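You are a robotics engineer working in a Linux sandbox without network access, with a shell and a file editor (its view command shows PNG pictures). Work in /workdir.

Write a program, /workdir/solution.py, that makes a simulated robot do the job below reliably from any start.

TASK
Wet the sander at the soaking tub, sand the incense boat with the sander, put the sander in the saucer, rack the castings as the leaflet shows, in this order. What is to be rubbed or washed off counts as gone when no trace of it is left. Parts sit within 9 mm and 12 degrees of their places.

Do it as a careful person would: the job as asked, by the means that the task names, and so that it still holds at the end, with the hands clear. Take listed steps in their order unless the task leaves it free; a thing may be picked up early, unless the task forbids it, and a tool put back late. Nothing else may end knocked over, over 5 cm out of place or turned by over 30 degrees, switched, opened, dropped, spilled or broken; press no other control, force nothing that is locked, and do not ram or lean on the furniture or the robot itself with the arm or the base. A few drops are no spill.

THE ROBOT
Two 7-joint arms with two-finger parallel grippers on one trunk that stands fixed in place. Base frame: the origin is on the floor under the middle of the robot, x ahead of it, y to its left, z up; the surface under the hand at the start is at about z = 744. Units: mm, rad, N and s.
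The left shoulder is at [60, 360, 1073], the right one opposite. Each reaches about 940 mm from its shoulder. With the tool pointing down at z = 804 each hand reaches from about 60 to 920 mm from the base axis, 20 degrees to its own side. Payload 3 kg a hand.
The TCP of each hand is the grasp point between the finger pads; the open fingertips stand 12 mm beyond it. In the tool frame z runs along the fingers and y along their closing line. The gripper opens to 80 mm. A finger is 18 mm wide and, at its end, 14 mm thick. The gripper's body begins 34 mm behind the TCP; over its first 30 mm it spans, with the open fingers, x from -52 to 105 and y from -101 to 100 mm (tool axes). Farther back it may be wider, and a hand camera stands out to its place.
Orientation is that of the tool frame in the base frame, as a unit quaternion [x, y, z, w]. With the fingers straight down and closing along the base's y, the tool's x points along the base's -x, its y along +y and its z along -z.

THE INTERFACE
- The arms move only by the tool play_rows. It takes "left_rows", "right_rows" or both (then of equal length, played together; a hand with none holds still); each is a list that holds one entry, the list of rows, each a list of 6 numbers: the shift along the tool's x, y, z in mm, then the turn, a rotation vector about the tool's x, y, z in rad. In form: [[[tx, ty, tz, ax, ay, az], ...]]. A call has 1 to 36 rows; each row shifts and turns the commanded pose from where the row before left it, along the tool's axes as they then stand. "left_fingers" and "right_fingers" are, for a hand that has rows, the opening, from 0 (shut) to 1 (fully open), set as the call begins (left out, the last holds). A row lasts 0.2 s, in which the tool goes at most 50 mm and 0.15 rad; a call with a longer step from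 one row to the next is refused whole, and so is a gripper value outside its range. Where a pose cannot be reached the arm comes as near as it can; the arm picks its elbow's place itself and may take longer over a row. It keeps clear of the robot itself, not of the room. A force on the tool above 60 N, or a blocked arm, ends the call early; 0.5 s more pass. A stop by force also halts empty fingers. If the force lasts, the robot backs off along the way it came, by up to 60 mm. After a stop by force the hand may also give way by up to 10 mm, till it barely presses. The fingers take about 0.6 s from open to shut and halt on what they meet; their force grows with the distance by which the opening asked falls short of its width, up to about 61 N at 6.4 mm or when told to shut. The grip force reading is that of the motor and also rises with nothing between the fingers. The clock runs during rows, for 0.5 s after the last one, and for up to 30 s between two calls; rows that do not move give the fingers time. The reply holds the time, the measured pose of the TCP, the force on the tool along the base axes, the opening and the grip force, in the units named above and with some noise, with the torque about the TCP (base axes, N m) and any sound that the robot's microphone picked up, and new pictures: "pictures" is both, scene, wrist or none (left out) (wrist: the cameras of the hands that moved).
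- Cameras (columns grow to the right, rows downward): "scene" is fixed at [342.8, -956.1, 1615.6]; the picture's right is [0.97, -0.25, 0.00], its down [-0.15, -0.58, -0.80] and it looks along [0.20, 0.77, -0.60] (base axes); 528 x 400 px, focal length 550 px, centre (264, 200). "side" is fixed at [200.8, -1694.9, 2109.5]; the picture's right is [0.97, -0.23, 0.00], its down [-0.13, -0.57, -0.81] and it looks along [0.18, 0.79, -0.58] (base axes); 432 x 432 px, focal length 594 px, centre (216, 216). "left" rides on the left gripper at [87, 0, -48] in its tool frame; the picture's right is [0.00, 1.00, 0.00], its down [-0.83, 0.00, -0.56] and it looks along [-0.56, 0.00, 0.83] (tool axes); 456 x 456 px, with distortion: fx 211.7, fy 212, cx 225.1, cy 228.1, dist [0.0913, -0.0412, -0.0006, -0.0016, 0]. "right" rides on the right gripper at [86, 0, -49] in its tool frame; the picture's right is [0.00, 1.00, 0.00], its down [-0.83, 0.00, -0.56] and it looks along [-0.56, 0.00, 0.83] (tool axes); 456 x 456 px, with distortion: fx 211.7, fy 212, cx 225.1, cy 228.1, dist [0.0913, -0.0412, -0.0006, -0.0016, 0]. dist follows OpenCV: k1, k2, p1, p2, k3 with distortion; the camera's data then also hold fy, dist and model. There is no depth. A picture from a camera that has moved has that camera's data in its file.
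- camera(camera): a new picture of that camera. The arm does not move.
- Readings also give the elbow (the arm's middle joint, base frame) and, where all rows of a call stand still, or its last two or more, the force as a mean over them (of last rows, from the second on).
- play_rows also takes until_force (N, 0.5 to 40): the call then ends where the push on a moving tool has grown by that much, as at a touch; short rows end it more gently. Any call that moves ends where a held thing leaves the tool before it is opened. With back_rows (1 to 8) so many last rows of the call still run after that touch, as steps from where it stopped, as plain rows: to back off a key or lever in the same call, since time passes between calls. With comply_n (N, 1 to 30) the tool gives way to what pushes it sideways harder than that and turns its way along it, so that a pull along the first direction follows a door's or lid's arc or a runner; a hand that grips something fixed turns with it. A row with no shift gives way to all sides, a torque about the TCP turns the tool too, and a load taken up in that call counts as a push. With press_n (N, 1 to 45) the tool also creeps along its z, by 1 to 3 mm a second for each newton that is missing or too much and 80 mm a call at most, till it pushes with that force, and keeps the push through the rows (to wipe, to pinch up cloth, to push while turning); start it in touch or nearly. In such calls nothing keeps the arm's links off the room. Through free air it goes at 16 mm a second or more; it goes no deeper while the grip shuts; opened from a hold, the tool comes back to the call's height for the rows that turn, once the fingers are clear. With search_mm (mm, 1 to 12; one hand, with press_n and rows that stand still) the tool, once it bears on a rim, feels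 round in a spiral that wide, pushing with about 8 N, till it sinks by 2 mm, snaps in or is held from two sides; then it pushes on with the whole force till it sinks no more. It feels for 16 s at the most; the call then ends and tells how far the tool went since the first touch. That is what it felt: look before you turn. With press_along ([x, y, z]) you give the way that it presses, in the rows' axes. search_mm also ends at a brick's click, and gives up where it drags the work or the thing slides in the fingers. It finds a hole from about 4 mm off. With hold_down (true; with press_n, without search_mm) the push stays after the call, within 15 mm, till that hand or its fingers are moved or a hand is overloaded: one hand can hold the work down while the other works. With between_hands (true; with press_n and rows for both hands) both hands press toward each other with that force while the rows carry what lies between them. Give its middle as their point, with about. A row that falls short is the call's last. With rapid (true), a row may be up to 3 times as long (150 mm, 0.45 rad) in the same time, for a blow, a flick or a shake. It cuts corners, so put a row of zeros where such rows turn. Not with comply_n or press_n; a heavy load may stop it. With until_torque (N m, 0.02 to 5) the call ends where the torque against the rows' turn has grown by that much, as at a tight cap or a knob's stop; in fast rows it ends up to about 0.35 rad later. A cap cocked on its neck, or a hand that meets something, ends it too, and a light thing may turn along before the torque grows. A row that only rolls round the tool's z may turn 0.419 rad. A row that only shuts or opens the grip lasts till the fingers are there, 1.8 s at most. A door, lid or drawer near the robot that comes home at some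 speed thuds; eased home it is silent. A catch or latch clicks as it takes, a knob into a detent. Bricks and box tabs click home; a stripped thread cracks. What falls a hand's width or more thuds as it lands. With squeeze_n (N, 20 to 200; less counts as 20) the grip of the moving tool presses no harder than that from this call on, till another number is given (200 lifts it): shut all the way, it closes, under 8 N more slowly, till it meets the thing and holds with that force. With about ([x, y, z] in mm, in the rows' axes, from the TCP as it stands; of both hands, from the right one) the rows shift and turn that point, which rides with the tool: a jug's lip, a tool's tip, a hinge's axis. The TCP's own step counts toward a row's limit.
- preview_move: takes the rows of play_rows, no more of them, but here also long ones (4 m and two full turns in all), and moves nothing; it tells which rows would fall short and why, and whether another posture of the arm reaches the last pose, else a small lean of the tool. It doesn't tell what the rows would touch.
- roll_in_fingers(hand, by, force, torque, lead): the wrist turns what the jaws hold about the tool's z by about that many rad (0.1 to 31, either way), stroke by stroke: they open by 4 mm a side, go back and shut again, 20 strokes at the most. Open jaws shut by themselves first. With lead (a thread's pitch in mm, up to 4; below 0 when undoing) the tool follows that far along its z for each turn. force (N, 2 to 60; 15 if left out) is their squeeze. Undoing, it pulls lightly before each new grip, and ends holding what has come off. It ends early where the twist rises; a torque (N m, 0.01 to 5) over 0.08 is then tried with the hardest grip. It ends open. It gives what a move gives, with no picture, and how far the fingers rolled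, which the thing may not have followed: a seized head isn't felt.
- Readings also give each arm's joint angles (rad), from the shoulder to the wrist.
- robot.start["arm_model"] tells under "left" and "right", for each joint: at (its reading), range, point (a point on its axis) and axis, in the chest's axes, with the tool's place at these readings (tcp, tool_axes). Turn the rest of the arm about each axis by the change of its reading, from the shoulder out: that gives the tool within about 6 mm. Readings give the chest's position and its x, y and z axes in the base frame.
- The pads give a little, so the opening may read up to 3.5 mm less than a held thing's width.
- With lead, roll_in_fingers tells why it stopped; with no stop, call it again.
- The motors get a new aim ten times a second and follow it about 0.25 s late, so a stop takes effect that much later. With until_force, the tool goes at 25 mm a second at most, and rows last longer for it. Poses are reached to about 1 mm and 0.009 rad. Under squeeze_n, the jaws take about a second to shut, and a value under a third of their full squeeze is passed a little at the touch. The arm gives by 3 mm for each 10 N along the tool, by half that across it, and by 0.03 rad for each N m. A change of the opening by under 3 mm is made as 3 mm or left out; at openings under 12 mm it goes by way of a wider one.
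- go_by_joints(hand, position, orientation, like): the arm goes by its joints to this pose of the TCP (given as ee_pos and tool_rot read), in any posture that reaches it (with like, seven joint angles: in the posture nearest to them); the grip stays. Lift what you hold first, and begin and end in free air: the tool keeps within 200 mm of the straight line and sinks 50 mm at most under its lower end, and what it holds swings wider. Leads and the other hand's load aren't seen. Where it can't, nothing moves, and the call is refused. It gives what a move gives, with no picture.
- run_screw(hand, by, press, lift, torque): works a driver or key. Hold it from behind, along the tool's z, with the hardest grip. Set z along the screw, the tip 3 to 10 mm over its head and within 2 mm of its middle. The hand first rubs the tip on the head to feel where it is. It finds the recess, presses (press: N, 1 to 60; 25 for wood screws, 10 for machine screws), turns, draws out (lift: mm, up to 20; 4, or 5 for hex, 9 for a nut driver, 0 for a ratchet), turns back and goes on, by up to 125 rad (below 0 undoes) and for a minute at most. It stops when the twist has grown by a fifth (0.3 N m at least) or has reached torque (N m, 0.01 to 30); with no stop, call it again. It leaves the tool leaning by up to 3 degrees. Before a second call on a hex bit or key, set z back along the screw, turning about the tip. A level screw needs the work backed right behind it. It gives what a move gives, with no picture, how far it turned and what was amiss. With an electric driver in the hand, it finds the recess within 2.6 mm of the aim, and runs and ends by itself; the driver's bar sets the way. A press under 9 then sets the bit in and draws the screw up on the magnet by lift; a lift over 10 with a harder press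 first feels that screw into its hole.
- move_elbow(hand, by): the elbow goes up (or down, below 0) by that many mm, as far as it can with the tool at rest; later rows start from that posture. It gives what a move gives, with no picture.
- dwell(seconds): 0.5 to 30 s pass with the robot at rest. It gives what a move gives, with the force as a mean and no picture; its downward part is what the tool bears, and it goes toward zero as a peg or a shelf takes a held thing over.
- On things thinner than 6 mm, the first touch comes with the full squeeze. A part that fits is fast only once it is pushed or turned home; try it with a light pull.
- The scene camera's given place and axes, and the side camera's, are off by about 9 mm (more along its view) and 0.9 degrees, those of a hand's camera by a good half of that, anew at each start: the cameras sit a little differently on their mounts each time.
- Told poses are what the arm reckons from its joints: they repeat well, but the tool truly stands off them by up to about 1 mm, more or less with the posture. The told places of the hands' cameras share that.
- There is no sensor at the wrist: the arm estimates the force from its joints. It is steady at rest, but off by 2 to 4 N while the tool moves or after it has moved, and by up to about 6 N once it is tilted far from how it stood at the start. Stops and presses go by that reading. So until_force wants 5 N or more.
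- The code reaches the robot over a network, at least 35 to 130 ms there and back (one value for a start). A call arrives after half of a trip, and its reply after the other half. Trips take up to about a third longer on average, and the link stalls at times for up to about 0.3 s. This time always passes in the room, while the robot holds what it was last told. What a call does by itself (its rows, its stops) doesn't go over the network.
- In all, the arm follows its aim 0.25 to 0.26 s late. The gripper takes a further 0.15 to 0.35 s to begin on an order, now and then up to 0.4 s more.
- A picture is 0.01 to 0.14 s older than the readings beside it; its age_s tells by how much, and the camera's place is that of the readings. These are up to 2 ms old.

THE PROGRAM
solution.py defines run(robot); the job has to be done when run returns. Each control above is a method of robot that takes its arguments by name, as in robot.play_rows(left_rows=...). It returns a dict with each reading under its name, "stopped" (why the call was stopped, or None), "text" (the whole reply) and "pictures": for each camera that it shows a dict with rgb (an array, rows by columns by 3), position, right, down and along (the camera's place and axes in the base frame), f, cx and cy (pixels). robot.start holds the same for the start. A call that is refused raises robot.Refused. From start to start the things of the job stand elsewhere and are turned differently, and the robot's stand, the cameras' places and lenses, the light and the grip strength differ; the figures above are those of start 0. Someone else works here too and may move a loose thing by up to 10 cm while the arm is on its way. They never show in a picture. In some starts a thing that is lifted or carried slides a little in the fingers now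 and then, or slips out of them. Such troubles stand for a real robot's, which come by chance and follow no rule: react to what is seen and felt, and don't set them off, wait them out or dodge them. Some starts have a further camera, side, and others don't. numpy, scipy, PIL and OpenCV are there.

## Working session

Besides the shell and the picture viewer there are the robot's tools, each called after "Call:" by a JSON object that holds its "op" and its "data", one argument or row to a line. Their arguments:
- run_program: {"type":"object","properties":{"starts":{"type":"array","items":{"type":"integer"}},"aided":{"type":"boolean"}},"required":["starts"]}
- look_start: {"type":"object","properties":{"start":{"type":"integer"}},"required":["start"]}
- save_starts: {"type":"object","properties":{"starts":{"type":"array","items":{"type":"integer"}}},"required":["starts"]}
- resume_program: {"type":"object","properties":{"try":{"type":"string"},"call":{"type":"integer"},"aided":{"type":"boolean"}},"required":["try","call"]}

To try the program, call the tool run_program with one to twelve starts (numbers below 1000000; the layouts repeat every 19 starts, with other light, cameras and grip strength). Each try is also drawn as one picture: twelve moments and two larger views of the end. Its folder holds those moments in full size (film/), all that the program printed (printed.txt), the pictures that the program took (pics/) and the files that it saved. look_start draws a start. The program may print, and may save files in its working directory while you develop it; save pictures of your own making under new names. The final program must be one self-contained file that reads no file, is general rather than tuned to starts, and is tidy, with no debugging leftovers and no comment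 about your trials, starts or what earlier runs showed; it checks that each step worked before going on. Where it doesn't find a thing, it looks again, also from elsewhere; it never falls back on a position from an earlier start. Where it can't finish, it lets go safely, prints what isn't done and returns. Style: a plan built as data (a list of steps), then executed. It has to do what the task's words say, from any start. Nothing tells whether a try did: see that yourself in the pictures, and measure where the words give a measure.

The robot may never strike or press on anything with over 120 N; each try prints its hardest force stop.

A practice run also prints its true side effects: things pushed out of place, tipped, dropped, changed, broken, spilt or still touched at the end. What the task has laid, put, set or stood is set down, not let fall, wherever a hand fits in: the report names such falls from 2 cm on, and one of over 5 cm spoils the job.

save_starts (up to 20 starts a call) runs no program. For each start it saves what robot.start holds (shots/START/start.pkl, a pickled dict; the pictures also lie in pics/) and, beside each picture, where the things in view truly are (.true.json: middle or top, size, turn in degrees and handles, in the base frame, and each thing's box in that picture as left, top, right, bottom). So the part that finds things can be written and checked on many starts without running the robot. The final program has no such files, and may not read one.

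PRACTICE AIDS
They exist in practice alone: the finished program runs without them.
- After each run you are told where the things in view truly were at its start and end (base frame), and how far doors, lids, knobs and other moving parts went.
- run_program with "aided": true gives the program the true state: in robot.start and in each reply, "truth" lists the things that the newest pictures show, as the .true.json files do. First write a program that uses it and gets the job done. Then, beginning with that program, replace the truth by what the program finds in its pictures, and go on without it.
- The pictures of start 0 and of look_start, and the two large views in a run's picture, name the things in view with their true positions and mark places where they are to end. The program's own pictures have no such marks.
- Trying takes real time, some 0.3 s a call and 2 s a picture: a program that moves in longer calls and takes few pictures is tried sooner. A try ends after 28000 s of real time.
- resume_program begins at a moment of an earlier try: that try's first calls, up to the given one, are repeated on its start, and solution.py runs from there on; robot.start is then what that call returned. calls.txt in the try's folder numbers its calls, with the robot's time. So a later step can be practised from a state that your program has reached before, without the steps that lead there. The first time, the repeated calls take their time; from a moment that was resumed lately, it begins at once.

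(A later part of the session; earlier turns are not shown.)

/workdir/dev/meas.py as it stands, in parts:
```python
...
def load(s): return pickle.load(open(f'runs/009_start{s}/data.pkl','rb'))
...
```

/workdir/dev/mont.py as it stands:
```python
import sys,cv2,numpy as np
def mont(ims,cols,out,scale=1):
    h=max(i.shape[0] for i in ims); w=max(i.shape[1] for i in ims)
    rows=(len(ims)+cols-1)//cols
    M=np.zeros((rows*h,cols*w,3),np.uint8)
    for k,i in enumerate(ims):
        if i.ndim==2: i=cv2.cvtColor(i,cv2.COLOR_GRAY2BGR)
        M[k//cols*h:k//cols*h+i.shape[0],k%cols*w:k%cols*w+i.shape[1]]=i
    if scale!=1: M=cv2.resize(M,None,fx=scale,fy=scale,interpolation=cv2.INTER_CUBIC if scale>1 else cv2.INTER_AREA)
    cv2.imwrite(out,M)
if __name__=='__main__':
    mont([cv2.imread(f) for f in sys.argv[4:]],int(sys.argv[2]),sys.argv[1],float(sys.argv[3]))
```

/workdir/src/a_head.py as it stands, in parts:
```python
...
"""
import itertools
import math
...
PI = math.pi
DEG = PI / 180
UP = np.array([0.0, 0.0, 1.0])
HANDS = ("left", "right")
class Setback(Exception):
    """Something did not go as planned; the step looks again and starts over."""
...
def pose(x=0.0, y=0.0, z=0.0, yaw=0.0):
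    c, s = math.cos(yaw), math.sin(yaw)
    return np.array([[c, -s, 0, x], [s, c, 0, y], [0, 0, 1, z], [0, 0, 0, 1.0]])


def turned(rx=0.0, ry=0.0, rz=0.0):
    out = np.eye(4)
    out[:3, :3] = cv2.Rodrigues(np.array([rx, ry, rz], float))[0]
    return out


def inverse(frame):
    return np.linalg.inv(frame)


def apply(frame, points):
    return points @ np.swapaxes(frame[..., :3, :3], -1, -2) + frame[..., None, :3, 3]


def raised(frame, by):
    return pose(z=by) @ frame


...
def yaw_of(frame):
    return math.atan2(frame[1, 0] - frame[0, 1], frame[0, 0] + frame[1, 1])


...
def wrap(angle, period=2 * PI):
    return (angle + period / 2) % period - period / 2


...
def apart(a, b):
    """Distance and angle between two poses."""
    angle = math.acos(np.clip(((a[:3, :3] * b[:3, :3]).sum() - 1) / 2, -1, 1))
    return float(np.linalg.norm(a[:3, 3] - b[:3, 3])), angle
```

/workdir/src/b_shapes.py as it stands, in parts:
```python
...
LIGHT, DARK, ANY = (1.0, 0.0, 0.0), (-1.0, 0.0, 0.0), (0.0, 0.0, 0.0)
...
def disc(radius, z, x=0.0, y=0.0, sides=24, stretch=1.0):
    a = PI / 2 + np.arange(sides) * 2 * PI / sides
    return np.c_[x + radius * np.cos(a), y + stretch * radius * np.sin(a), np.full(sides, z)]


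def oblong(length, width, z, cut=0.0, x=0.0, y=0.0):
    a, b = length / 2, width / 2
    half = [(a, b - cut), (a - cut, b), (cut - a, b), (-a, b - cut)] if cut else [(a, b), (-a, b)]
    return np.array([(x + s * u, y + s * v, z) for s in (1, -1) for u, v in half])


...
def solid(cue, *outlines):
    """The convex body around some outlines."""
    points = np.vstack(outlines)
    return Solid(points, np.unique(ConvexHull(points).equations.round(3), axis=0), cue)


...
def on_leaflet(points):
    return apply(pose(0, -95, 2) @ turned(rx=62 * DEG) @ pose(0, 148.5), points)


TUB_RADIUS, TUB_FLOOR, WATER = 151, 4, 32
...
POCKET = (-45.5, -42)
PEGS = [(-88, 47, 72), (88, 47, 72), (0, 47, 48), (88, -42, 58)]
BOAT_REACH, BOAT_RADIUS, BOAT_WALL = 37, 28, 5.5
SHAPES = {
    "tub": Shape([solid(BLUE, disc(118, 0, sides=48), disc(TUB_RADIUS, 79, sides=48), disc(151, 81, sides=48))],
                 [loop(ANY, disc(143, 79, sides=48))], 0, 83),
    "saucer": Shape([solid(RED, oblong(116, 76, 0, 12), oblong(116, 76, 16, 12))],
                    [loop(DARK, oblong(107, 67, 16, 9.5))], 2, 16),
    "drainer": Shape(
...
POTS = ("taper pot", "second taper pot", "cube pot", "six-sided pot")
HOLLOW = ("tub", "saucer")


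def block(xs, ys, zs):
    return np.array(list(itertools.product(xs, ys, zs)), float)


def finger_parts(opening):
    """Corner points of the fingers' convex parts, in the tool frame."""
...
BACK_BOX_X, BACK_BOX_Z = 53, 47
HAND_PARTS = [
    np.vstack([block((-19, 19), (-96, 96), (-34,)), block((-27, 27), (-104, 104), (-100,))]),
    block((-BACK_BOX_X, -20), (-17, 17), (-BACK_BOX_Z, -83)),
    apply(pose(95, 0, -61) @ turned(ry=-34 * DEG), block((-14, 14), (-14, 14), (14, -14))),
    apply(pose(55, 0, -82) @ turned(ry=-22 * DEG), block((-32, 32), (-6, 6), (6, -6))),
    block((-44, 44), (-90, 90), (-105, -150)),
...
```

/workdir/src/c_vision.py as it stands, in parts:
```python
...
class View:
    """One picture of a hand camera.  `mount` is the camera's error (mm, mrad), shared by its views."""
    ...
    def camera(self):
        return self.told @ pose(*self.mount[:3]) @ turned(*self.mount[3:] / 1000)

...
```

```bash
cd /workdir && cat > src/d_arms.py <<'E'
# ---------------------------------------------------------------- arms

SIDE = {"left": 1, "right": -1}
OTHER = {"left": "right", "right": "left"}
SHOULDERS = {hand: np.array([60.0, 360.0 * SIDE[hand], 1073.0]) for hand in HANDS}
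ARM_LENGTH, WRIST_BEHIND, WRIST_ASIDE = 719, 207, 88
ROLL_MIDDLE, ROLL_RANGE = PI / 4, 2.86
DOWN = np.diag([-1.0, 1.0, -1.0, 1.0])
STILL = [0.0] * 6
WIDE_OPEN = 80


def pointing(x, y, z, heading=0.0, lean=0.0):
    """A tool pose with the fingers down; the camera looks along `heading` and the hand leans that way."""
    return pose(x, y, z, heading) @ DOWN @ turned(ry=lean)


def bearing(hand, point):
    return math.atan2(point[1] - SHOULDERS[hand][1], point[0] - SHOULDERS[hand][0])


def penalty(margin, least, scale):
    """A cost that grows as a margin shrinks and is endless below the least one."""
    return np.where(margin > least, scale / (np.maximum(margin - least, 0) + scale / 6), np.inf)


def strain(hand, tools):
    """How near these tool poses are to the limits of the arm's reach and of its wrist's roll."""
    x, y, z = np.einsum("...ij,...i->j...", tools[..., :3, :3], SHOULDERS[hand] - tools[..., :3, 3])
    stretch = np.hypot(np.hypot(x, y) - WRIST_ASIDE, z + WRIST_BEHIND)
    roll = np.abs(wrap(np.arctan2(y, x) + SIDE[hand] * ROLL_MIDDLE))
    return penalty(ARM_LENGTH - stretch, 8, 20) + penalty(ROLL_RANGE - roll, 0.35, 0.4)


def course(hand, start, end, pace):
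    """The poses of a straight move, one for each row; the wrist rolls the way that its range allows."""
    def state(tool):
        middle = bearing(hand, tool[:3, 3]) - SIDE[hand] * ROLL_MIDDLE
        heading = middle + wrap(yaw_of(tool @ DOWN) - middle)
        return np.r_[tool[:3, 3], heading, cv2.Rodrigues((pose(yaw=-heading) @ tool @ DOWN)[:3, :3])[0][:, 0]]

    a, b = state(start), state(end)
    count = math.ceil(max(np.linalg.norm((b - a)[:3]) / pace, np.linalg.norm((b - a)[3:]) / 0.12, 1))
    return [pose(*s[:4]) @ turned(*s[4:]) @ DOWN for s in np.linspace(a, b, count + 1)[1:]]


class Arms:
    """The robot's controls in terms of tool poses."""

    def __init__(self, robot):
        self.robot, self.readings = robot, robot.start
        self.mounts = {hand: np.zeros(6) for hand in HANDS}

    def tool(self, hand):
        frame = pose(*self.readings[hand + "_ee_pos"])
        frame[:3, :3] = Rotation.from_quat(self.readings[hand + "_tool_rot"]).as_matrix()
        return frame

    def opening(self, hand):
        return self.readings[hand + "_gripper_width"]

    def play(self, hand, rows, **options):
        """Plays rows and tells why they were stopped, if they were."""
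        for first in range(0, len(rows), 36):
            self.readings = self.robot.play_rows(**{hand + "_rows": [rows[first:first + 36]]}, **options)
            if self.readings["stopped"]:
                break
        return self.readings["stopped"]

    def follow(self, hand, tools, **options):
        steps = [inverse(a) @ b for a, b in zip([self.tool(hand)] + tools, tools)]
        rows = [np.r_[step[:3, 3], cv2.Rodrigues(step[:3, :3])[0][:, 0]].tolist() for step in steps]
        return self.play(hand, rows, **options)

    def move(self, hand, *waypoints, pace=35):
        """Goes through free air and comes to rest."""
        tools = []
        for start, end in zip((self.tool(hand),) + waypoints, waypoints):
            tools += course(hand, start, end, min(pace, 20) if end[2, 3] < start[2, 3] - 5 else pace) + [end]
        stopped = self.follow(hand, tools)
        distance, angle = apart(self.tool(hand), waypoints[-1])
        if stopped or distance > 15 or angle > 0.1:
            raise Setback(f"the {hand} hand fell short: {stopped or 'out of reach'}")

    def feel(self, hand, target, pace=5):
        """Goes slowly and tells whether the hand met something on its way."""
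        return bool(self.follow(hand, course(hand, self.tool(hand), target, pace), until_force=6))

    def fingers(self, hand, opening):
        self.play(hand, [STILL] * 4, **{hand + "_fingers": min(opening / WIDE_OPEN, 1.0)})

    def view(self, hand):
        picture = self.robot.camera(camera=hand)["pictures"][hand]
        return View(picture, self.mounts[hand], self.tool(hand), self.opening(hand))


E
cat > src/e_grasps.py <<'E'
# ---------------------------------------------------------------- grasps

# `tool` is the tool's pose in the thing's frame; `risk` is the cost of each mm that it is carried so.
Grasp = namedtuple("Grasp", "tool width cost risk")
LEANS = np.array([0, -10, 10, -20, 20]) * DEG
FINGER_ROOM = 22


def grasp(x, y, z, heading, lean, width, cost=0.0, risk=0.0):
    return Grasp(pointing(x, y, z, heading, lean), width, cost + 2.5 * abs(lean), risk)


def around(count):
    return np.arange(count) * 2 * PI / count


def pot_grasps(name, width, ways):
    return [grasp(0, 0, SHAPES[name].height - depth, heading, lean, width, cost, risk)
            for depth, cost, risk in ((14, 0, 0), (9, 0.4, 0), (3, 1, 0), (-3, 3, 0.04))
            for heading in around(ways) for lean in LEANS]


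GRASPS = {
    "sander": [grasp(0, 0, 33, heading + turn, lean, width, cost)
               for turn, width, cost in ((0, 41, 0), (PI / 2, 68, 3)) for heading in around(2) for lean in LEANS],
    "boat": [grasp(x, 0, 21 + 7 * abs(lean), heading, lean, 2 * BOAT_RADIUS, abs(x) / 20)
             for x in (0, -25, 25) for heading in around(2) for lean in LEANS]
    + [grasp(-BOAT_REACH - 25 * math.cos(a), -25 * math.sin(a), 23 + 7 * abs(lean), a + turn, lean, 6.5, 3, 0.02)
       for a in (0, -PI / 6, PI / 6, -PI / 3, PI / 3) for turn in (PI / 2, -PI / 2) for lean in LEANS[:3]],
    "taper pot": pot_grasps("taper pot", 50, 16),
    "second taper pot": pot_grasps("taper pot", 50, 16),
    "cube pot": pot_grasps("cube pot", 48, 4),
    "six-sided pot": pot_grasps("six-sided pot", 50, 6),
}

# At the sanding station x runs along the boat, from the hand that holds it to the hand that sands.
HOLDS = [grasp(-40, 0, 18, 0, -lean * DEG, 2 * BOAT_RADIUS) for lean in (14, 20, 26)]
SANDING_GRASPS = [grasp(13, 0, 32, PI, -lean * DEG, 41) for lean in (0, 7, 14)]
SANDER_LENGTH, STROKE_END, STROKE_SIDE = 70, 48, 12


def stroke_start(hold, sanding):
    """How near the sander's middle may come to the boat's before the backs of the two hands meet."""
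    back = np.linspace((-BACK_BOX_X, 0, -BACK_BOX_Z), (-BACK_BOX_X, 0, -83), 10)
    a, b = apply(hold.tool, back), apply(raised(sanding.tool, SHAPES["boat"].height), back)
    level = np.abs(a[:, None, 2] - b[:, 2]) < 8
    return max(np.max(a[:, None, 0] - b[:, 0], where=level, initial=0) + 6, 18)


def skin(part):
    """Points all over a part with eight corners, sparser toward the wrist."""
    grid = part.reshape(2, 2, 2, 3)
    spacing = 9 + 0.002 * part[:, 2].max() ** 2
    for _ in range(3):
        grid = np.linspace(grid[0], grid[1], 2 + int(np.abs(grid[1] - grid[0]).max() / spacing), axis=2)
    outer = np.ones(grid.shape[:3], bool)
    outer[1:-1, 1:-1, 1:-1] = False
    return grid[outer]


HAND_POINTS = np.vstack([skin(part) for part in HAND_PARTS])


@functools.lru_cache
def finger_points(opening):
    return np.vstack(finger_parts(min(opening, WIDE_OPEN)))


E
cat > src/f_bench.py <<'E'
# ---------------------------------------------------------------- the bench

Leg = namedtuple("Leg", "hand grasp target")
Station = namedtuple("Station", "frame hold sanding")
LEAFLET_ROOM = solid(ANY, on_leaflet(oblong(424, 301, 2)), block((-212, 212), (110,), (0, 267)))
WALL_BEHIND_LEAFLET = 100
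HOLLOW = {"tub": (9, 0.37), "saucer": (6, 0.0)}
LEG_COST = 4


def standing_box(points):
    """The upright box with rounded corners around some points: its top's pose, half sizes and radius."""
    flat = cv2.convexHull(points[:, :2].astype(np.float32))
    middle, sizes, angle = cv2.minAreaRect(flat)
    radius = min(math.sqrt(max(sizes[0] * sizes[1] - cv2.contourArea(flat), 0) / (4 - PI)), min(sizes) / 2)
    return pose(*middle, points[:, 2].max(), angle * DEG), np.array(sizes) / 2, radius


class Bench:
    """What is known of the things on the bench, and what room they leave."""

    def __init__(self):
        self.level = 744.0
        self.places = {}
        self.border = None

    def mark_border(self):
        """The bench top is known to be there between the feet of the things."""
        points = np.vstack([apply(frame, SHAPES[name].solids[0].points) for name, frame in self.places.items()])
        self.border = ConvexHull(points[points[:, 2] < self.level + 6, :2])

    def beyond(self, points):
        return (points[..., :2] @ self.border.equations[:, :2].T + self.border.equations[:, 2]).max(-1)

    def room(self, *ignored):
        """A function that gives the least gap between sets of points and the things."""
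        boxes = [(*standing_box(apply(frame, body.points)), HOLLOW.get(name)) for name, frame in self.places.items()
                 if name not in ignored + ("leaflet",) for body in SHAPES[name].solids]

        def gap(points):
            flat = points.reshape(-1, 3).astype(np.float32)
            least = np.full(len(flat), 60, np.float32)
            for top, half, radius, hollow in boxes:
                near = np.flatnonzero((flat[:, 2] < top[2, 3] + 60) & (np.abs(flat[:, 1] - top[1, 3]) < half.sum() + 60))
                x, y, z = apply(inverse(top), flat[near]).T
                x, y = np.abs(x) - half[0] + radius, np.abs(y) - half[1] + radius
                aside = np.hypot(x.clip(0), y.clip(0)) + np.maximum(x, y).clip(None, 0) - radius
                if hollow:
                    aside = np.maximum(aside, -aside - hollow[0] + hollow[1] * z.clip(None, 0))
                distance = np.hypot(aside.clip(0), z.clip(0)) + np.maximum(aside, z).clip(None, 0)
                least[near] = np.minimum(least[near], distance)
            if "leaflet" in self.places:
                local = apply(inverse(self.places["leaflet"]), flat)
                sheet = (LEAFLET_ROOM.planes[:, :3] @ local.T + LEAFLET_ROOM.planes[:, 3:]).max(0)
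                least = np.minimum(least, np.minimum(sheet - 3, WALL_BEHIND_LEAFLET - local[:, 1]))
            return least.reshape(points.shape[:-1]).min(-1)
        return gap

    def costs(self, frames, grasps, *ignored):
        """For each pose of a thing, each hand and each grasp: how awkward it is to hold it so."""
        gap, tools = self.room(*ignored), np.array([g.tool for g in grasps])
        bodies = apply(tools, HAND_POINTS)
        fingers = apply(tools, np.array([finger_points(g.width + FINGER_ROOM) for g in grasps]))
        out = np.array([[strain(hand, frame @ tools) for hand in HANDS] for frame in frames])
        for frame, cost in zip(frames, out):
            able = np.isfinite(cost).any(0)
            if able.any():
                body = apply(frame, bodies[able])
                clear = np.minimum(gap(body), body[..., 2].min(-1) - self.level)
                unseen = (self.beyond(body[:, ::7]).max(-1) - 45).clip(0) / 40
                cost[:, able] += penalty(clear, 2, 15) + penalty(gap(apply(frame, fingers[able])), 1, 5) + unseen
        return out

    def free_spots(self, name, count, spacing):
        """Points on the bench top with room for a thing, the roomiest first."""
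        points = block(*(np.arange(a, b, 10) for a, b in zip(self.border.min_bound, self.border.max_bound)),
                       [self.level])
        gap = self.room(name)
        ring = disc(SHAPES[name].solids[0].points[:, 1].max(), 0, sides=12)
        roomy = np.minimum(gap(points[:, None] + ring), -2 * self.beyond(points[:, None] + ring).max(-1) + 20)
        spots = []
        while len(spots) < count and roomy.max() > 12:
            spots.append(points[roomy.argmax()])
            roomy[np.linalg.norm(points - spots[-1], axis=1) < spacing] = 0
        return spots

    def crowding(self, name, frames):
        """The cost of leaving a thing at each of these poses."""
        points = apply(np.array(frames), outline_points(name))
        return penalty(self.room(name)(points), 6, 12) + penalty(-self.beyond(points).max(-1), -10, 5)

    def stopovers(self, name):
        """Poses where a thing can be left in order to take it anew."""
        spots = self.free_spots(name, 12, 55)
        if name in POTS:
            spots.append(self.places["tub"][:3, 3] + TUB_FLOOR * UP)
        symmetry = SHAPES[name].symmetry
        yaws = around(12) if symmetry == 1 else around(4) / symmetry if symmetry else [0]
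        frames = [pose(*spot, yaw) for spot in spots for yaw in yaws]
        return [frame for frame, cost in zip(frames, self.crowding(name, frames)) if cost < np.inf]

    def route(self, name, start, goals, hands, held=None):
        """The first leg of the easiest way to one of the goals; `held` is a leg already begun."""
        grasps = GRASPS[name] + ([held.grasp] if held else [])
        fee = np.array([[g.cost if hand in hands else np.inf for g in grasps] for hand in HANDS])
        risks = np.array([g.risk for g in grasps])
        if held:
            first = np.full(fee.shape, np.inf)
            first[HANDS.index(held.hand), -1], fee[:, -1] = 0, np.inf
        else:
            first = self.costs([start], grasps, name)[0] + fee

        def best(frames, onward):
            ways = np.linalg.norm(np.array(frames)[:, :2, 3] - start[:2, 3], axis=1)[:, None, None]
            total = first + onward + ways * (risks + 0.001)
            frame, hand, chosen = np.unravel_index(total.argmin(), total.shape)
            return total.min(), Leg(HANDS[hand], grasps[chosen], frames[frame])

        at_goals = self.costs(goals, grasps, name)
        cost, leg = best(goals, at_goals)
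        stops = self.stopovers(name) if cost > 2.5 * LEG_COST else []
        if stops:
            at_stops, at_end = self.costs(stops, grasps, name), at_goals.min(0)
            stay = self.crowding(name, stops) + LEG_COST
            for _ in range(2):
                onward = at_stops + (stay + (at_stops + fee + 300 * risks + at_end).min((1, 2)))[:, None, None]
                at_end = np.minimum(at_end, onward.min(0))
            cost, leg = best(goals + stops, np.concatenate([at_goals, onward]))
        if cost == np.inf:
            raise Setback(f"no hand can bring the {name} to its place")
        return leg

    def station_costs(self, frames, sander_hand, sandings):
        """For each pose of the boat, each hold on it and each grasp of the sander: how awkward the work is."""
        sands, ignored = HANDS.index(sander_hand), ("boat", "sander")
        starts = np.array([[stroke_start(hold, sanding) for sanding in sandings] for hold in HOLDS])
        total = self.costs(frames, HOLDS, *ignored)[:, 1 - sands, :, None] + penalty(SANDER_LENGTH / 2 - starts, 5, 15)
        corners = [[frame @ pose(x, y, SHAPES["boat"].height) for frame in frames]
                   for x in (starts.min(), STROKE_END) for y in (STROKE_SIDE, -STROKE_SIDE)]
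        total += np.max([self.costs(each, sandings, *ignored)[:, sands, None] for each in corners], axis=0)
        gaps = self.room(*ignored)(apply(np.array(corners), outline_points("sander"))).min(0)
        across = np.array([frame[1, 0] * SIDE[sander_hand] for frame in frames])
        return total + (penalty(gaps, 2, 5) + penalty(across, 0.5, 0.5))[:, None, None]

    def station(self, sander_hand, sandings):
        """Where the boat should lie for one hand to hold it and the other to sand it."""
        frames = [pose(*spot, SIDE[sander_hand] * PI / 2 + turn * DEG)
                  for spot in self.free_spots("boat", 70, 25) for turn in range(-45, 46, 15)]
        crowding = self.crowding("boat", frames)
        frames = [frame for frame, cost in zip(frames, crowding) if cost < np.inf]
        total = self.station_costs(frames, sander_hand, sandings) + crowding[crowding < np.inf, None, None]
        if total.min() == np.inf:
            raise Setback("there is no room to sand the boat")
        frame, hold, sanding = np.unravel_index(total.argmin(), total.shape)
        return Station(frames[frame], HOLDS[hold], sandings[sanding])


E
python3 - <<'E'
s=open('/workdir/src/a_head.py').read()
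s=s.replace("import itertools","import functools\nimport itertools")
open('/workdir/src/a_head.py','w').write(s)
s=open('/workdir/src/b_shapes.py').read()
s=s.replace('HOLLOW = ("tub", "saucer")\n','')
s=s.replace('''def block(xs''','''@functools.lru_cache
def outline_points(name):
    """Points around the foot and the top of a thing."""
    corners = SHAPES[name].solids[0].points
    return np.vstack([corners, (corners + np.roll(corners, 1, 0)) / 2, corners * [0, 1, 1]])


def block(xs''')
open('/workdir/src/b_shapes.py','w').write(s)
E
cat > dev/t5.py <<'E'
from lib import *
L=pickle.load(open('dev/layouts.pkl','rb'))
def fm(f): return f"({f[0,3]:.0f},{f[1,3]:.0f},{yaw_of(f)/DEG:.0f})"
def lean(g): return round(math.asin(g.tool[2,0])/DEG)
def carry(B,name,goals,hands=HANDS,held=None):
    out=[]
    for i in range(4):
        try: leg=B.route(name,B.places[name],goals,hands,held)
        except Setback as e: out.append('FAIL'); break
        c=[B.costs([f],[leg.grasp],name)[0,HANDS.index(leg.hand),0] for f in (B.places[name],leg.target)]
        done=any(leg.target is g for g in goals)
        out.append(f"{leg.hand[0]} w{leg.grasp.width:.0f} z{leg.grasp.tool[2,3]-SHAPES[name].height:.0f} l{lean(leg.grasp)} {c[0]:.1f}/{c[1]:.1f}"+('' if done else fm(leg.target)))
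        B.places[name]=leg.target; held=None
        if done: break
    return name[:4]+': '+' > '.join(out)
def sym(f,n): return [f@pose(yaw=a) for a in around(n)]
for s in map(int,sys.argv[1:]) if len(sys.argv)>1 else range(19):
    t=time.time(); B=Bench(); B.places=dict(L[s][0]); B.level=B.places['tub'][2,3]; B.mark_border()
    try: st=B.station('left',SANDING_GRASPS)
    except Setback as e: print(s,e); continue
    c=B.station_costs([st.frame],'left',[st.sanding]).min()
    print(s,'station',fm(st.frame),lean(st.hold),lean(st.sanding),round(stroke_start(st.hold,st.sanding)),round(c,1),'t',round(time.time()-t,1),carry(B,'boat',sym(st.frame,2)),
      'pick',B.costs(sym(B.places['sander'],2),[st.sanding],'sander')[:,0,0],'dip',B.costs(sym(raised(B.places['tub'],22),24),[st.sanding],'sander')[:,0,0].min().round(1))
    B.places.pop('sander')
    o=[carry(B,'boat',[B.places['boat']@pose(yaw=PI)],['right'])]
    B.places['sander']=raised(st.frame,200)
    o.append(carry(B,'sander',sym(raised(B.places['saucer'],3.5),2),HANDS,Leg('left',st.sanding,None)))
    D=B.places['drainer']
    o.append(carry(B,'boat',[D@pose(*POCKET,12)])); print('    ',' | '.join(o)); o=[]
    for n,p,k in zip(POTS,PEGS,(1,1,4,6)): o.append(carry(B,n,sym(D@pose(p[0],p[1],16),k if k>1 else 16)))
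    print('    ',' | '.join(o),round(time.time()-t,1))
E
python3 dev/t5.py
```

```text
0 station (584,-16,60) -20 -14 19 6.4 t 0.4 boat: r w6 z3 l0 2.2/1.5 pick [inf inf] dip 2.6
     boat: r w6 z3 l0 2.4/0.9 | sand: l w41 z-8 l-14 0.7/2.1 | boat: r w6 z3 l0 1.0/2.4
     tape: l w50 z-14 l-20 1.3/1.4 | seco: l w50 z-9 l0 1.7/0.9(584,54,0) > r w50 z-14 l0 0.7/1.4 | cube: l w48 z3 l0 6.0/0.8(572,300,0) > l w48 z-14 l0 1.1/0.8(524,-16,45) > r w48 z-3 l0 0.7/1.9 | six-: r w50 z-3 l0 2.9/1.3 2.6
1 station (620,-122,60) -20 -14 19 4.4 t 1.2 boat: r w56 z1 l0 0.8/0.8 pick [inf inf] dip 2.6
     boat: r w6 z3 l0 0.9/1.0 | sand: l w41 z-8 l-14 0.8/2.2 | boat: r w56 z1 l0 0.6/3.0
     tape: r w50 z-9 l0 2.0/0.8 | seco: r w50 z-14 l-20 2.3/1.0 | cube: l w48 z3 l0 5.3/0.9(569,205,0) > r w48 z-3 l0 1.4/1.6 | six-: r w50 z-3 l0 2.6/1.4 2.5
2 station (688,10,105) -20 -14 19 6.7 t 0.5 boat: r w56 z3 l-20 1.6/1.4 pick [ inf 4.81] dip 2.6
     boat: r w56 z3 l20 4.6/1.3 | sand: l w41 z-8 l-14 0.7/1.7 | boat: r w56 z3 l20 1.3/4.7
     tape: l w50 z-9 l0 1.4/1.0(668,-10,0) > r w50 z-14 l0 0.7/1.6 | seco: l w50 z-9 l0 1.7/0.9(668,-10,0) > r w50 z-14 l0 0.7/1.4 | cube: l w48 z3 l0 6.1/0.9(626,256,0) > l w48 z-14 l0 1.1/1.2(668,-10,68) > r w48 z-3 l0 0.7/2.4 | six-: r w50 z-3 l0 2.9/1.3 2.4
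3 station (729,-50,90) -20 -14 19 5.9 t 0.4 boat: r w56 z3 l-20 1.3/2.2 pick [3.09  inf] dip 2.7
     boat: r w6 z4 l-10 2.0/3.9 | sand: l w41 z-8 l-14 1.0/1.3(639,-110,60) > r w41 z-7 l0 1.0/1.5 | boat: r w56 z1 l0 0.9/2.9
     tape: l w50 z-9 l0 1.9/0.9(649,-90,0) > r w50 z-14 l-20 0.7/1.6 | seco: l w50 z-9 l0 1.9/0.9(649,-90,0) > r w50 z-14 l-20 0.7/1.8 | cube: l w48 z3 l0 5.5/0.9(730,203,0) > l w48 z-14 l0 1.2/1.0(649,-90,45) > r w48 z-3 l-10 0.7/8.2 | six-: r w50 z-3 l-10 4.5/1.2 1.9
4 station (487,-278,45) -26 -7 20 6.2 t 0.4 boat: r w56 z1 l0 1.1/1.6 pick [3.23  inf] dip 2.1
     boat: r w6 z3 l0 1.0/1.3 | sand: l w41 z-8 l-7 1.1/2.7 | boat: r w56 z1 l0 1.6/2.6
     tape: r w50 z-9 l0 1.5/0.9 | seco: r w50 z-9 l0 1.8/1.0 | cube: r w48 z3 l0 5.5/1.4(577,62,45) > r w48 z-3 l0 1.6/1.6 | six-: r w50 z-3 l0 2.5/1.2 1.5
5 station (709,48,45) -20 -14 19 8.3 t 0.4 boat: l w56 z1 l0 2.5/1.2 pick [ inf 4.31] dip 2.6
     boat: r w56 z1 l0 1.5/1.5(659,48,150) > r w56 z1 l0 1.1/1.5 | sand: l w41 z-8 l-14 1.0/2.0 | boat: l w56 z3 l-20 1.8/3.1
     tape: l w50 z-14 l-20 1.3/2.7 | seco: l w50 z-9 l0 1.7/0.8(649,38,0) > r w50 z-14 l0 0.7/1.3 | cube: l w48 z3 l0 5.4/0.9(587,299,0) > l w48 z-14 l0 1.1/1.0(649,38,68) > r w48 z-3 l0 0.8/2.3 | six-: r w50 z-3 l0 3.0/1.3 2.4
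6 station (702,52,45) -20 -14 19 7.6 t 0.3 boat: l w56 z1 l0 1.5/1.1 pick [inf inf] dip 2.6
     boat: r w56 z1 l0 1.4/1.3(582,22,150) > r w56 z1 l0 1.0/1.4 | sand: l w41 z-8 l-14 1.3/2.0 | boat: l w56 z3 l-20 1.8/2.6
     tape: l w50 z-14 l-20 1.3/1.4 | seco: l w50 z-9 l0 1.7/0.8(622,22,0) > r w50 z-14 l0 0.7/1.4 | cube: l w48 z3 l0 5.4/1.1(540,289,23) > r w48 z-3 l10 2.5/2.6 | six-: r w50 z-3 l0 2.7/1.3 2.1
7 station (542,-118,75) -20 -14 19 5.5 t 0.4 boat: l w6 z3 l0 1.5/1.4 pick [1.35  inf] dip 2.6
     boat: r w56 z1 l0 0.6/0.9(562,-158,150) > r w56 z1 l0 1.0/0.6 | sand: l w41 z-8 l-14 0.6/2.6 | boat: r w56 z1 l0 0.6/2.7
     tape: r w50 z-9 l0 1.7/0.9 | seco: r w50 z-14 l-10 2.1/1.2 | cube: r w48 z3 l0 6.0/1.4(552,162,45) > r w48 z-3 l0 1.5/2.1 | six-: r w50 z-3 l0 2.5/1.2 1.8
8 station (697,-160,90) -20 -14 19 8.6 t 0.3 boat: r w56 z1 l0 1.3/1.7 pick [2.14  inf] dip 2.7
     boat: r w56 z3 l20 5.2/1.0 | sand: l w41 z-8 l-14 2.2/2.0(607,-180,120) > r w41 z-7 l0 1.3/1.7 | boat: r w56 z3 l20 1.0/5.3
     tape: r w50 z-3 l-20 2.8/1.0 | seco: l w50 z-9 l0 2.3/1.3(617,-150,0) > r w50 z-14 l0 0.6/1.3 | cube: l w48 z3 l0 5.8/2.6(677,120,45) > r w48 z-3 l0 3.6/2.3 | six-: r w50 z-3 l0 2.7/1.3 1.8
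9 station (666,-211,90) -20 -14 19 11.6 t 0.3 boat: r w56 z1 l0 3.2/2.4 pick [ inf 2.39] dip 2.7
     boat: r w56 z3 l20 3.4/1.6 | sand: l w41 z-8 l-14 4.1/2.2(556,-221,30) > r w41 z-7 l0 0.7/1.7 | boat: r w56 z2 l10 1.0/3.4
     tape: r w50 z-9 l0 1.9/1.0 | seco: r w50 z-14 l-20 1.8/1.3 | cube: r w48 z3 l0 5.9/1.4(696,59,0) > r w48 z-3 l0 1.5/2.2 | six-: r w50 z-3 l0 2.5/1.3 1.4
10 station (518,-190,90) -20 -14 19 5.8 t 0.8 boat: r w56 z3 l20 1.0/3.3 pick [2.57 4.07] dip 2.5
     boat: r w6 z4 l10 1.6/0.8 | sand: l w41 z-8 l-14 0.6/4.3 | boat: r w6 z3 l0 0.8/1.4
     tape: r w50 z-9 l0 2.0/0.9 | seco: r w50 z-14 l-20 1.8/1.2 | cube: r w48 z3 l0 6.2/1.5(488,240,45) > r w48 z-3 l0 1.6/1.7 | six-: r w50 z-3 l0 2.5/1.3 2.1
11 station (695,-69,120) -26 -7 20 8.3 t 0.5 boat: r w56 z1 l0 1.4/1.0 pick [0.92 3.03] dip 1.9
     boat: r w56 z3 l20 2.4/1.4 | sand: l w41 z-8 l-7 0.8/5.0 | boat: r w56 z2 l10 1.0/2.6
     tape: r w50 z-14 l10 2.1/1.0 | seco: l w50 z-14 l-20 1.8/1.6 | cube: l w48 z3 l0 5.8/1.0(613,164,0) > r w48 z-3 l0 1.5/1.6 | six-: r w50 z-3 l0 2.6/1.1 1.5
12 station (699,138,75) -20 -14 19 5.4 t 0.7 boat: l w56 z2 l10 1.7/0.9 pick [1.6  2.16] dip 2.6
     boat: r w56 z2 l-10 2.7/1.3(599,78,0) > r w56 z3 l-20 1.3/2.0 | sand: l w41 z-8 l-14 0.7/1.7 | boat: l w56 z1 l0 3.3/3.9
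     tape: l w50 z-14 l-20 1.3/1.7 | seco: l w50 z-9 l0 1.6/0.6(609,128,0) > r w50 z-14 l-10 0.7/2.1 | cube: l w48 z3 l0 5.5/0.8(577,409,0) > l w48 z-14 l0 1.1/0.6(609,118,45) > r w48 z-3 l-10 0.7/8.8 | six-: l w50 z-3 l0 2.7/0.6(599,78,0) > r w50 z-14 l0 0.8/1.6 3.2
13 station (610,-205,75) -20 -14 19 7.6 t 0.2 boat: r w6 z3 l0 1.3/2.0 pick [inf inf] dip 2.7
     boat: r w6 z4 l-10 3.1/1.7 | sand: l w41 z-8 l-14 1.0/2.4 | boat: r w56 z1 l0 0.7/2.6
     tape: r w50 z-9 l0 1.7/0.9 | seco: r w50 z-14 l-20 1.7/1.2 | cube: r w48 z3 l0 5.7/1.3(640,85,23) > r w48 z-3 l0 1.3/2.1 | six-: r w50 z-3 l0 2.6/1.2 1.3
14 station (660,-44,75) -20 -14 19 5.5 t 1.0 boat: r w56 z1 l0 1.1/0.7 pick [inf inf] dip 2.6
     boat: r w6 z3 l0 1.2/1.5 | sand: l w41 z-8 l-14 0.7/2.0 | boat: r w56 z1 l0 0.7/3.0
     tape: l w50 z-14 l-10 1.5/1.3 | seco: l w50 z-9 l0 1.8/0.8(600,-34,0) > r w50 z-14 l0 0.6/1.1 | cube: l w48 z3 l0 5.9/2.2(510,276,45) > r w48 z-3 l0 2.4/1.6 | six-: r w50 z-3 l0 2.6/1.5 2.9
15 station (694,-51,90) -20 -14 19 7.6 t 0.3 boat: r w56 z1 l0 1.7/1.8 pick [1.5  1.64] dip 2.6
     boat: r w6 z4 l10 0.9/3.6 | sand: l w41 z-8 l-14 0.8/2.1 | boat: r w56 z1 l0 0.8/2.7
     tape: r w50 z-3 l-20 4.2/0.9 | seco: l w50 z-9 l0 1.8/0.9(634,-81,0) > r w50 z-14 l0 0.6/1.3 | cube: l w48 z3 l0 5.8/1.0(670,196,0) > l w48 z-14 l0 1.2/1.1(624,-71,23) > r w48 z-3 l0 0.7/1.9 | six-: r w50 z-3 l0 2.8/1.3 2.1
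16 station (631,-127,45) -20 -14 19 6.9 t 0.4 boat: l w6 z4 l10 3.3/1.8 pick [inf inf] dip 2.6
     boat: r w6 z3 l0 0.9/1.9 | sand: l w41 z-8 l-14 1.1/2.2 | boat: r w56 z2 l10 1.5/2.1
     tape: r w50 z-9 l20 2.4/1.2 | seco: l w50 z-9 l0 1.7/0.7(551,-97,0) > r w50 z-14 l0 0.6/1.2 | cube: l w48 z3 l0 5.8/0.9(621,194,0) > r w48 z-3 l0 3.0/1.7 | six-: r w50 z-3 l0 2.6/1.3 2.4
17 station (622,-85,60) -20 -14 19 5.1 t 0.6 boat: r w56 z1 l0 1.3/1.6 pick [inf 2.4] dip 2.6
     boat: r w6 z3 l0 0.9/1.2 | sand: l w41 z-8 l-14 0.8/2.2 | boat: r w56 z2 l10 0.8/3.1
     tape: r w50 z-9 l0 1.5/1.0 | seco: r w50 z-9 l20 2.3/1.3 | cube: l w48 z3 l0 5.7/0.8(570,232,45) > r w48 z-3 l0 2.1/2.1 | six-: r w50 z-3 l0 3.2/1.3 1.7
18 there is no room to sand the boat
```

```bash
cd /workdir && python3 - <<'E'
s=open('src/e_grasps.py').read()
s=s.replace("lean, 6.5, 3, 0.02)","lean, 6.5, 5, 0.02)")
s=s.replace("for lean in (0, 7, 14)]","for lean in (0, 7, 14, 20)]")
open('src/e_grasps.py','w').write(s)
s=open('src/f_bench.py').read()
a=s.index('    def station(self')
s=s[:a]+'''    def station(self, sander_hand, sandings):
        """Where the boat should lie for one hand to hold it and the other to sand it."""
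        frames = [pose(*spot, SIDE[sander_hand] * PI / 2 + turn * DEG)
                  for spot in self.free_spots(90, 22, "boat", "sander") for turn in range(-45, 46, 15)]
        frames = [frame for frame, cost in zip(frames, self.crowding(frames, "boat", "sander")) if cost < np.inf]
        crowding = np.minimum(self.crowding(frames, "boat"), self.crowding(frames, "boat", "sander") + 2)
        total = self.station_costs(frames, sander_hand, sandings) + crowding[:, None, None]
        if "sander" in self.places:
            taking = self.costs(variants(self.places["sander"], 2), sandings, "sander")[:, HANDS.index(sander_hand)]
            total += taking.min(0).clip(0, 2.5 * LEG_COST)
        if total.min() == np.inf:
            raise Setback("there is no room to sand the boat")
        frame, hold, sanding = np.unravel_index(total.argmin(), total.shape)
        return Station(frames[frame], HOLDS[hold], sandings[sanding])


'''
s=s.replace("def free_spots(self, name, count, spacing):","def free_spots(self, count, spacing, name, *ignored):").replace("        gap = self.room(name)\n        ring","        gap = self.room(name, *ignored)\n        ring")
s=s.replace("def crowding(self, name, frames):","def crowding(self, frames, name, *ignored):").replace("penalty(self.room(name)(points), 6, 12)","penalty(self.room(name, *ignored)(points), 6, 12)")
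s=s.replace("self.free_spots(name, 12, 55)","self.free_spots(12, 55, name)").replace("self.crowding(name, frames)","self.crowding(frames, name)").replace("self.crowding(name, stops)","self.crowding(stops, name)")
open('src/f_bench.py','w').write(s)
s=open('src/e_grasps.py').read()
s=s.replace('''def pot_grasps(''','''def variants(frame, count):
    return [frame @ pose(yaw=yaw) for yaw in around(count)]


def pot_grasps(''')
open('src/e_grasps.py','w').write(s)
E
python3 dev/t5.py | grep -v "^     tape" | cut -c1-150
```

```text
0 station (594,44,90) -26 0 28 7.3 t 1.4 boat: r w6 z3 l0 2.2/1.4 pick [inf inf] dip 1.6
     boat: r w56 z1 l0 0.7/1.0(554,-26,150) > r w56 z1 l0 1.3/0.7 | sand: l w41 z-8 l0 0.6/1.9 | boat: r w56 z1 l0 0.7/2.7
1 station (630,-122,60) -14 -20 19 4.2 t 2.4 boat: r w56 z1 l0 0.8/0.7 pick [inf inf] dip inf
     boat: r w6 z3 l0 0.9/0.9 | sand: l w41 z-8 l-20 0.9/2.3 | boat: r w56 z1 l0 0.6/3.0
2 station (688,10,105) -14 -20 19 6.2 t 1.1 boat: r w56 z3 l-20 1.6/1.4 pick [ inf 3.97] dip inf
     boat: r w56 z3 l20 4.6/1.3 | sand: l w41 z-8 l-20 0.6/1.8 | boat: r w56 z3 l20 1.3/4.7
3 station (729,-50,90) -20 -14 19 5.9 t 1.1 boat: r w56 z3 l-20 1.3/2.2 pick [3.09  inf] dip 2.7
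     boat: r w56 z1 l0 0.9/1.1(709,-90,150) > r w56 z1 l0 1.2/0.9 | sand: l w41 z-8 l-14 1.0/1.3(639,-110,60) > r w41 z-7 l0 1.0/1.5 | boat: r w56 z1 
4 station (477,-298,75) -26 -7 20 6.8 t 1.6 boat: r w56 z1 l0 1.1/1.7 pick [2.54  inf] dip 2.1
     boat: r w6 z3 l0 0.8/1.0 | sand: l w41 z-8 l-7 1.0/2.7 | boat: r w56 z1 l0 1.7/2.6
5 station (719,28,45) -26 -7 20 8.1 t 1.1 boat: l w56 z1 l0 2.5/1.4 pick [ inf 2.99] dip 1.8
     boat: r w56 z1 l0 1.6/1.5(659,48,150) > r w56 z1 l0 1.1/1.6 | sand: l w41 z-8 l-7 1.1/1.9 | boat: l w56 z3 l-20 2.4/3.1
6 station (512,12,105) -26 0 28 8.8 t 1.2 boat: l w56 z1 l0 1.5/2.9 pick [4.23  inf] dip 1.9
     boat: r w56 z1 l0 1.3/1.3(582,22,150) > r w56 z1 l0 1.0/1.3 | sand: l w41 z-8 l0 1.2/1.8 | boat: r w56 z2 l10 1.3/3.9
7 station (512,-188,105) -14 -20 19 5.3 t 1.5 boat: l w6 z3 l0 1.5/1.8 pick [1.58  inf] dip inf
     boat: r w56 z2 l10 2.2/0.8 | sand: l w41 z-8 l-20 1.0/2.7 | boat: r w56 z2 l10 0.8/3.2
8 station (697,-150,90) -20 -14 19 8.6 t 0.8 boat: r w56 z1 l0 1.3/2.3 pick [2.14  inf] dip 2.7
     boat: r w56 z3 l20 6.3/1.4 | sand: l w41 z-8 l-14 1.6/2.0(607,-180,120) > r w41 z-7 l0 1.3/1.7 | boat: r w56 z3 l20 1.4/5.3
9 station (636,-271,120) -14 -20 19 5.6 t 0.9 boat: r w56 z1 l0 2.4/1.1 pick [ inf 2.54] dip inf
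     boat: r w56 z1 l0 1.4/1.0 | sand: l w41 z-8 l-20 1.4/2.8(566,-151,-150) > r w41 z-7 l0 1.8/1.7 | boat: r w56 z1 l0 1.9/2.7
10 station (598,-30,105) -20 -14 19 6.9 t 1.9 boat: r w56 z1 l0 1.0/1.4 pick [2.41 1.16] dip 2.5
     boat: r w56 z3 l20 0.9/3.9 | sand: l w41 z-8 l-14 0.6/4.2 | boat: r w56 z1 l0 0.7/2.7
11 station (545,-79,75) -20 -14 19 6.4 t 1.1 boat: r w56 z1 l0 1.4/1.1 pick [1.96 3.77] dip 2.6
     boat: r w56 z1 l0 0.6/1.1(635,-109,150) > r w56 z1 l0 1.0/0.6 | sand: l w41 z-8 l-14 0.6/5.0 | boat: r w56 z1 l0 0.6/3.1
12 station (699,138,75) -26 -7 20 5.5 t 1.6 boat: l w56 z2 l10 1.7/0.9 pick [1.41 2.01] dip 1.7
     boat: r w56 z2 l-10 2.7/1.3(599,78,0) > r w56 z3 l-20 1.3/2.0 | sand: l w41 z-8 l-7 0.7/1.6 | boat: l w56 z1 l0 3.3/3.9
13 station (550,-195,60) -26 0 28 7.7 t 0.8 boat: r w6 z3 l0 1.1/2.2 pick [inf inf] dip 1.9
     boat: r w56 z1 l0 0.6/1.1(580,-195,-60) > r w56 z1 l0 1.8/0.6 | sand: l w41 z-8 l0 0.9/4.2 | boat: r w56 z3 l20 0.8/3.6
14 station (660,-34,75) -14 -20 19 4.7 t 1.6 boat: r w56 z1 l0 1.1/0.7 pick [inf inf] dip inf
     boat: r w6 z3 l0 1.3/1.3 | sand: l w41 z-8 l-20 0.7/2.3 | boat: r w56 z1 l0 0.7/3.0
15 station (594,-51,75) -26 -7 20 5.6 t 1.2 boat: r w56 z1 l0 1.6/1.2 pick [inf inf] dip 2.0
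     boat: r w56 z1 l0 0.7/1.0(694,-91,150) > r w56 z1 l0 1.1/0.7 | sand: l w41 z-8 l-7 0.7/2.0 | boat: r w56 z1 l0 0.9/2.7
16 station (611,-67,90) -26 -7 20 5.8 t 1.7 boat: l w6 z4 l10 3.3/2.9 pick [inf inf] dip 2.0
     boat: r w6 z4 l-10 2.3/1.6 | sand: l w41 z-8 l-7 0.7/2.2 | boat: r w56 z1 l0 0.6/2.7
17 station (622,-85,60) -20 -14 19 5.1 t 1.4 boat: r w56 z1 l0 1.3/1.6 pick [inf 2.4] dip 2.6
     boat: r w6 z3 l0 0.9/1.2 | sand: l w41 z-8 l-14 0.8/2.2 | boat: r w56 z2 l10 0.8/3.1
18 station (557,-259,135) -26 0 28 12.1 t 0.7 boat: r w56 z3 l-20 1.2/2.9 pick [inf inf] dip 2.2
     boat: r w6 z4 l10 2.1/0.9 | sand: l w41 z-8 l0 1.9/3.3(687,-39,180) > r w41 z-7 l-20 3.5/1.9 | boat: r w56 z2 l10 4.6/5.0
```

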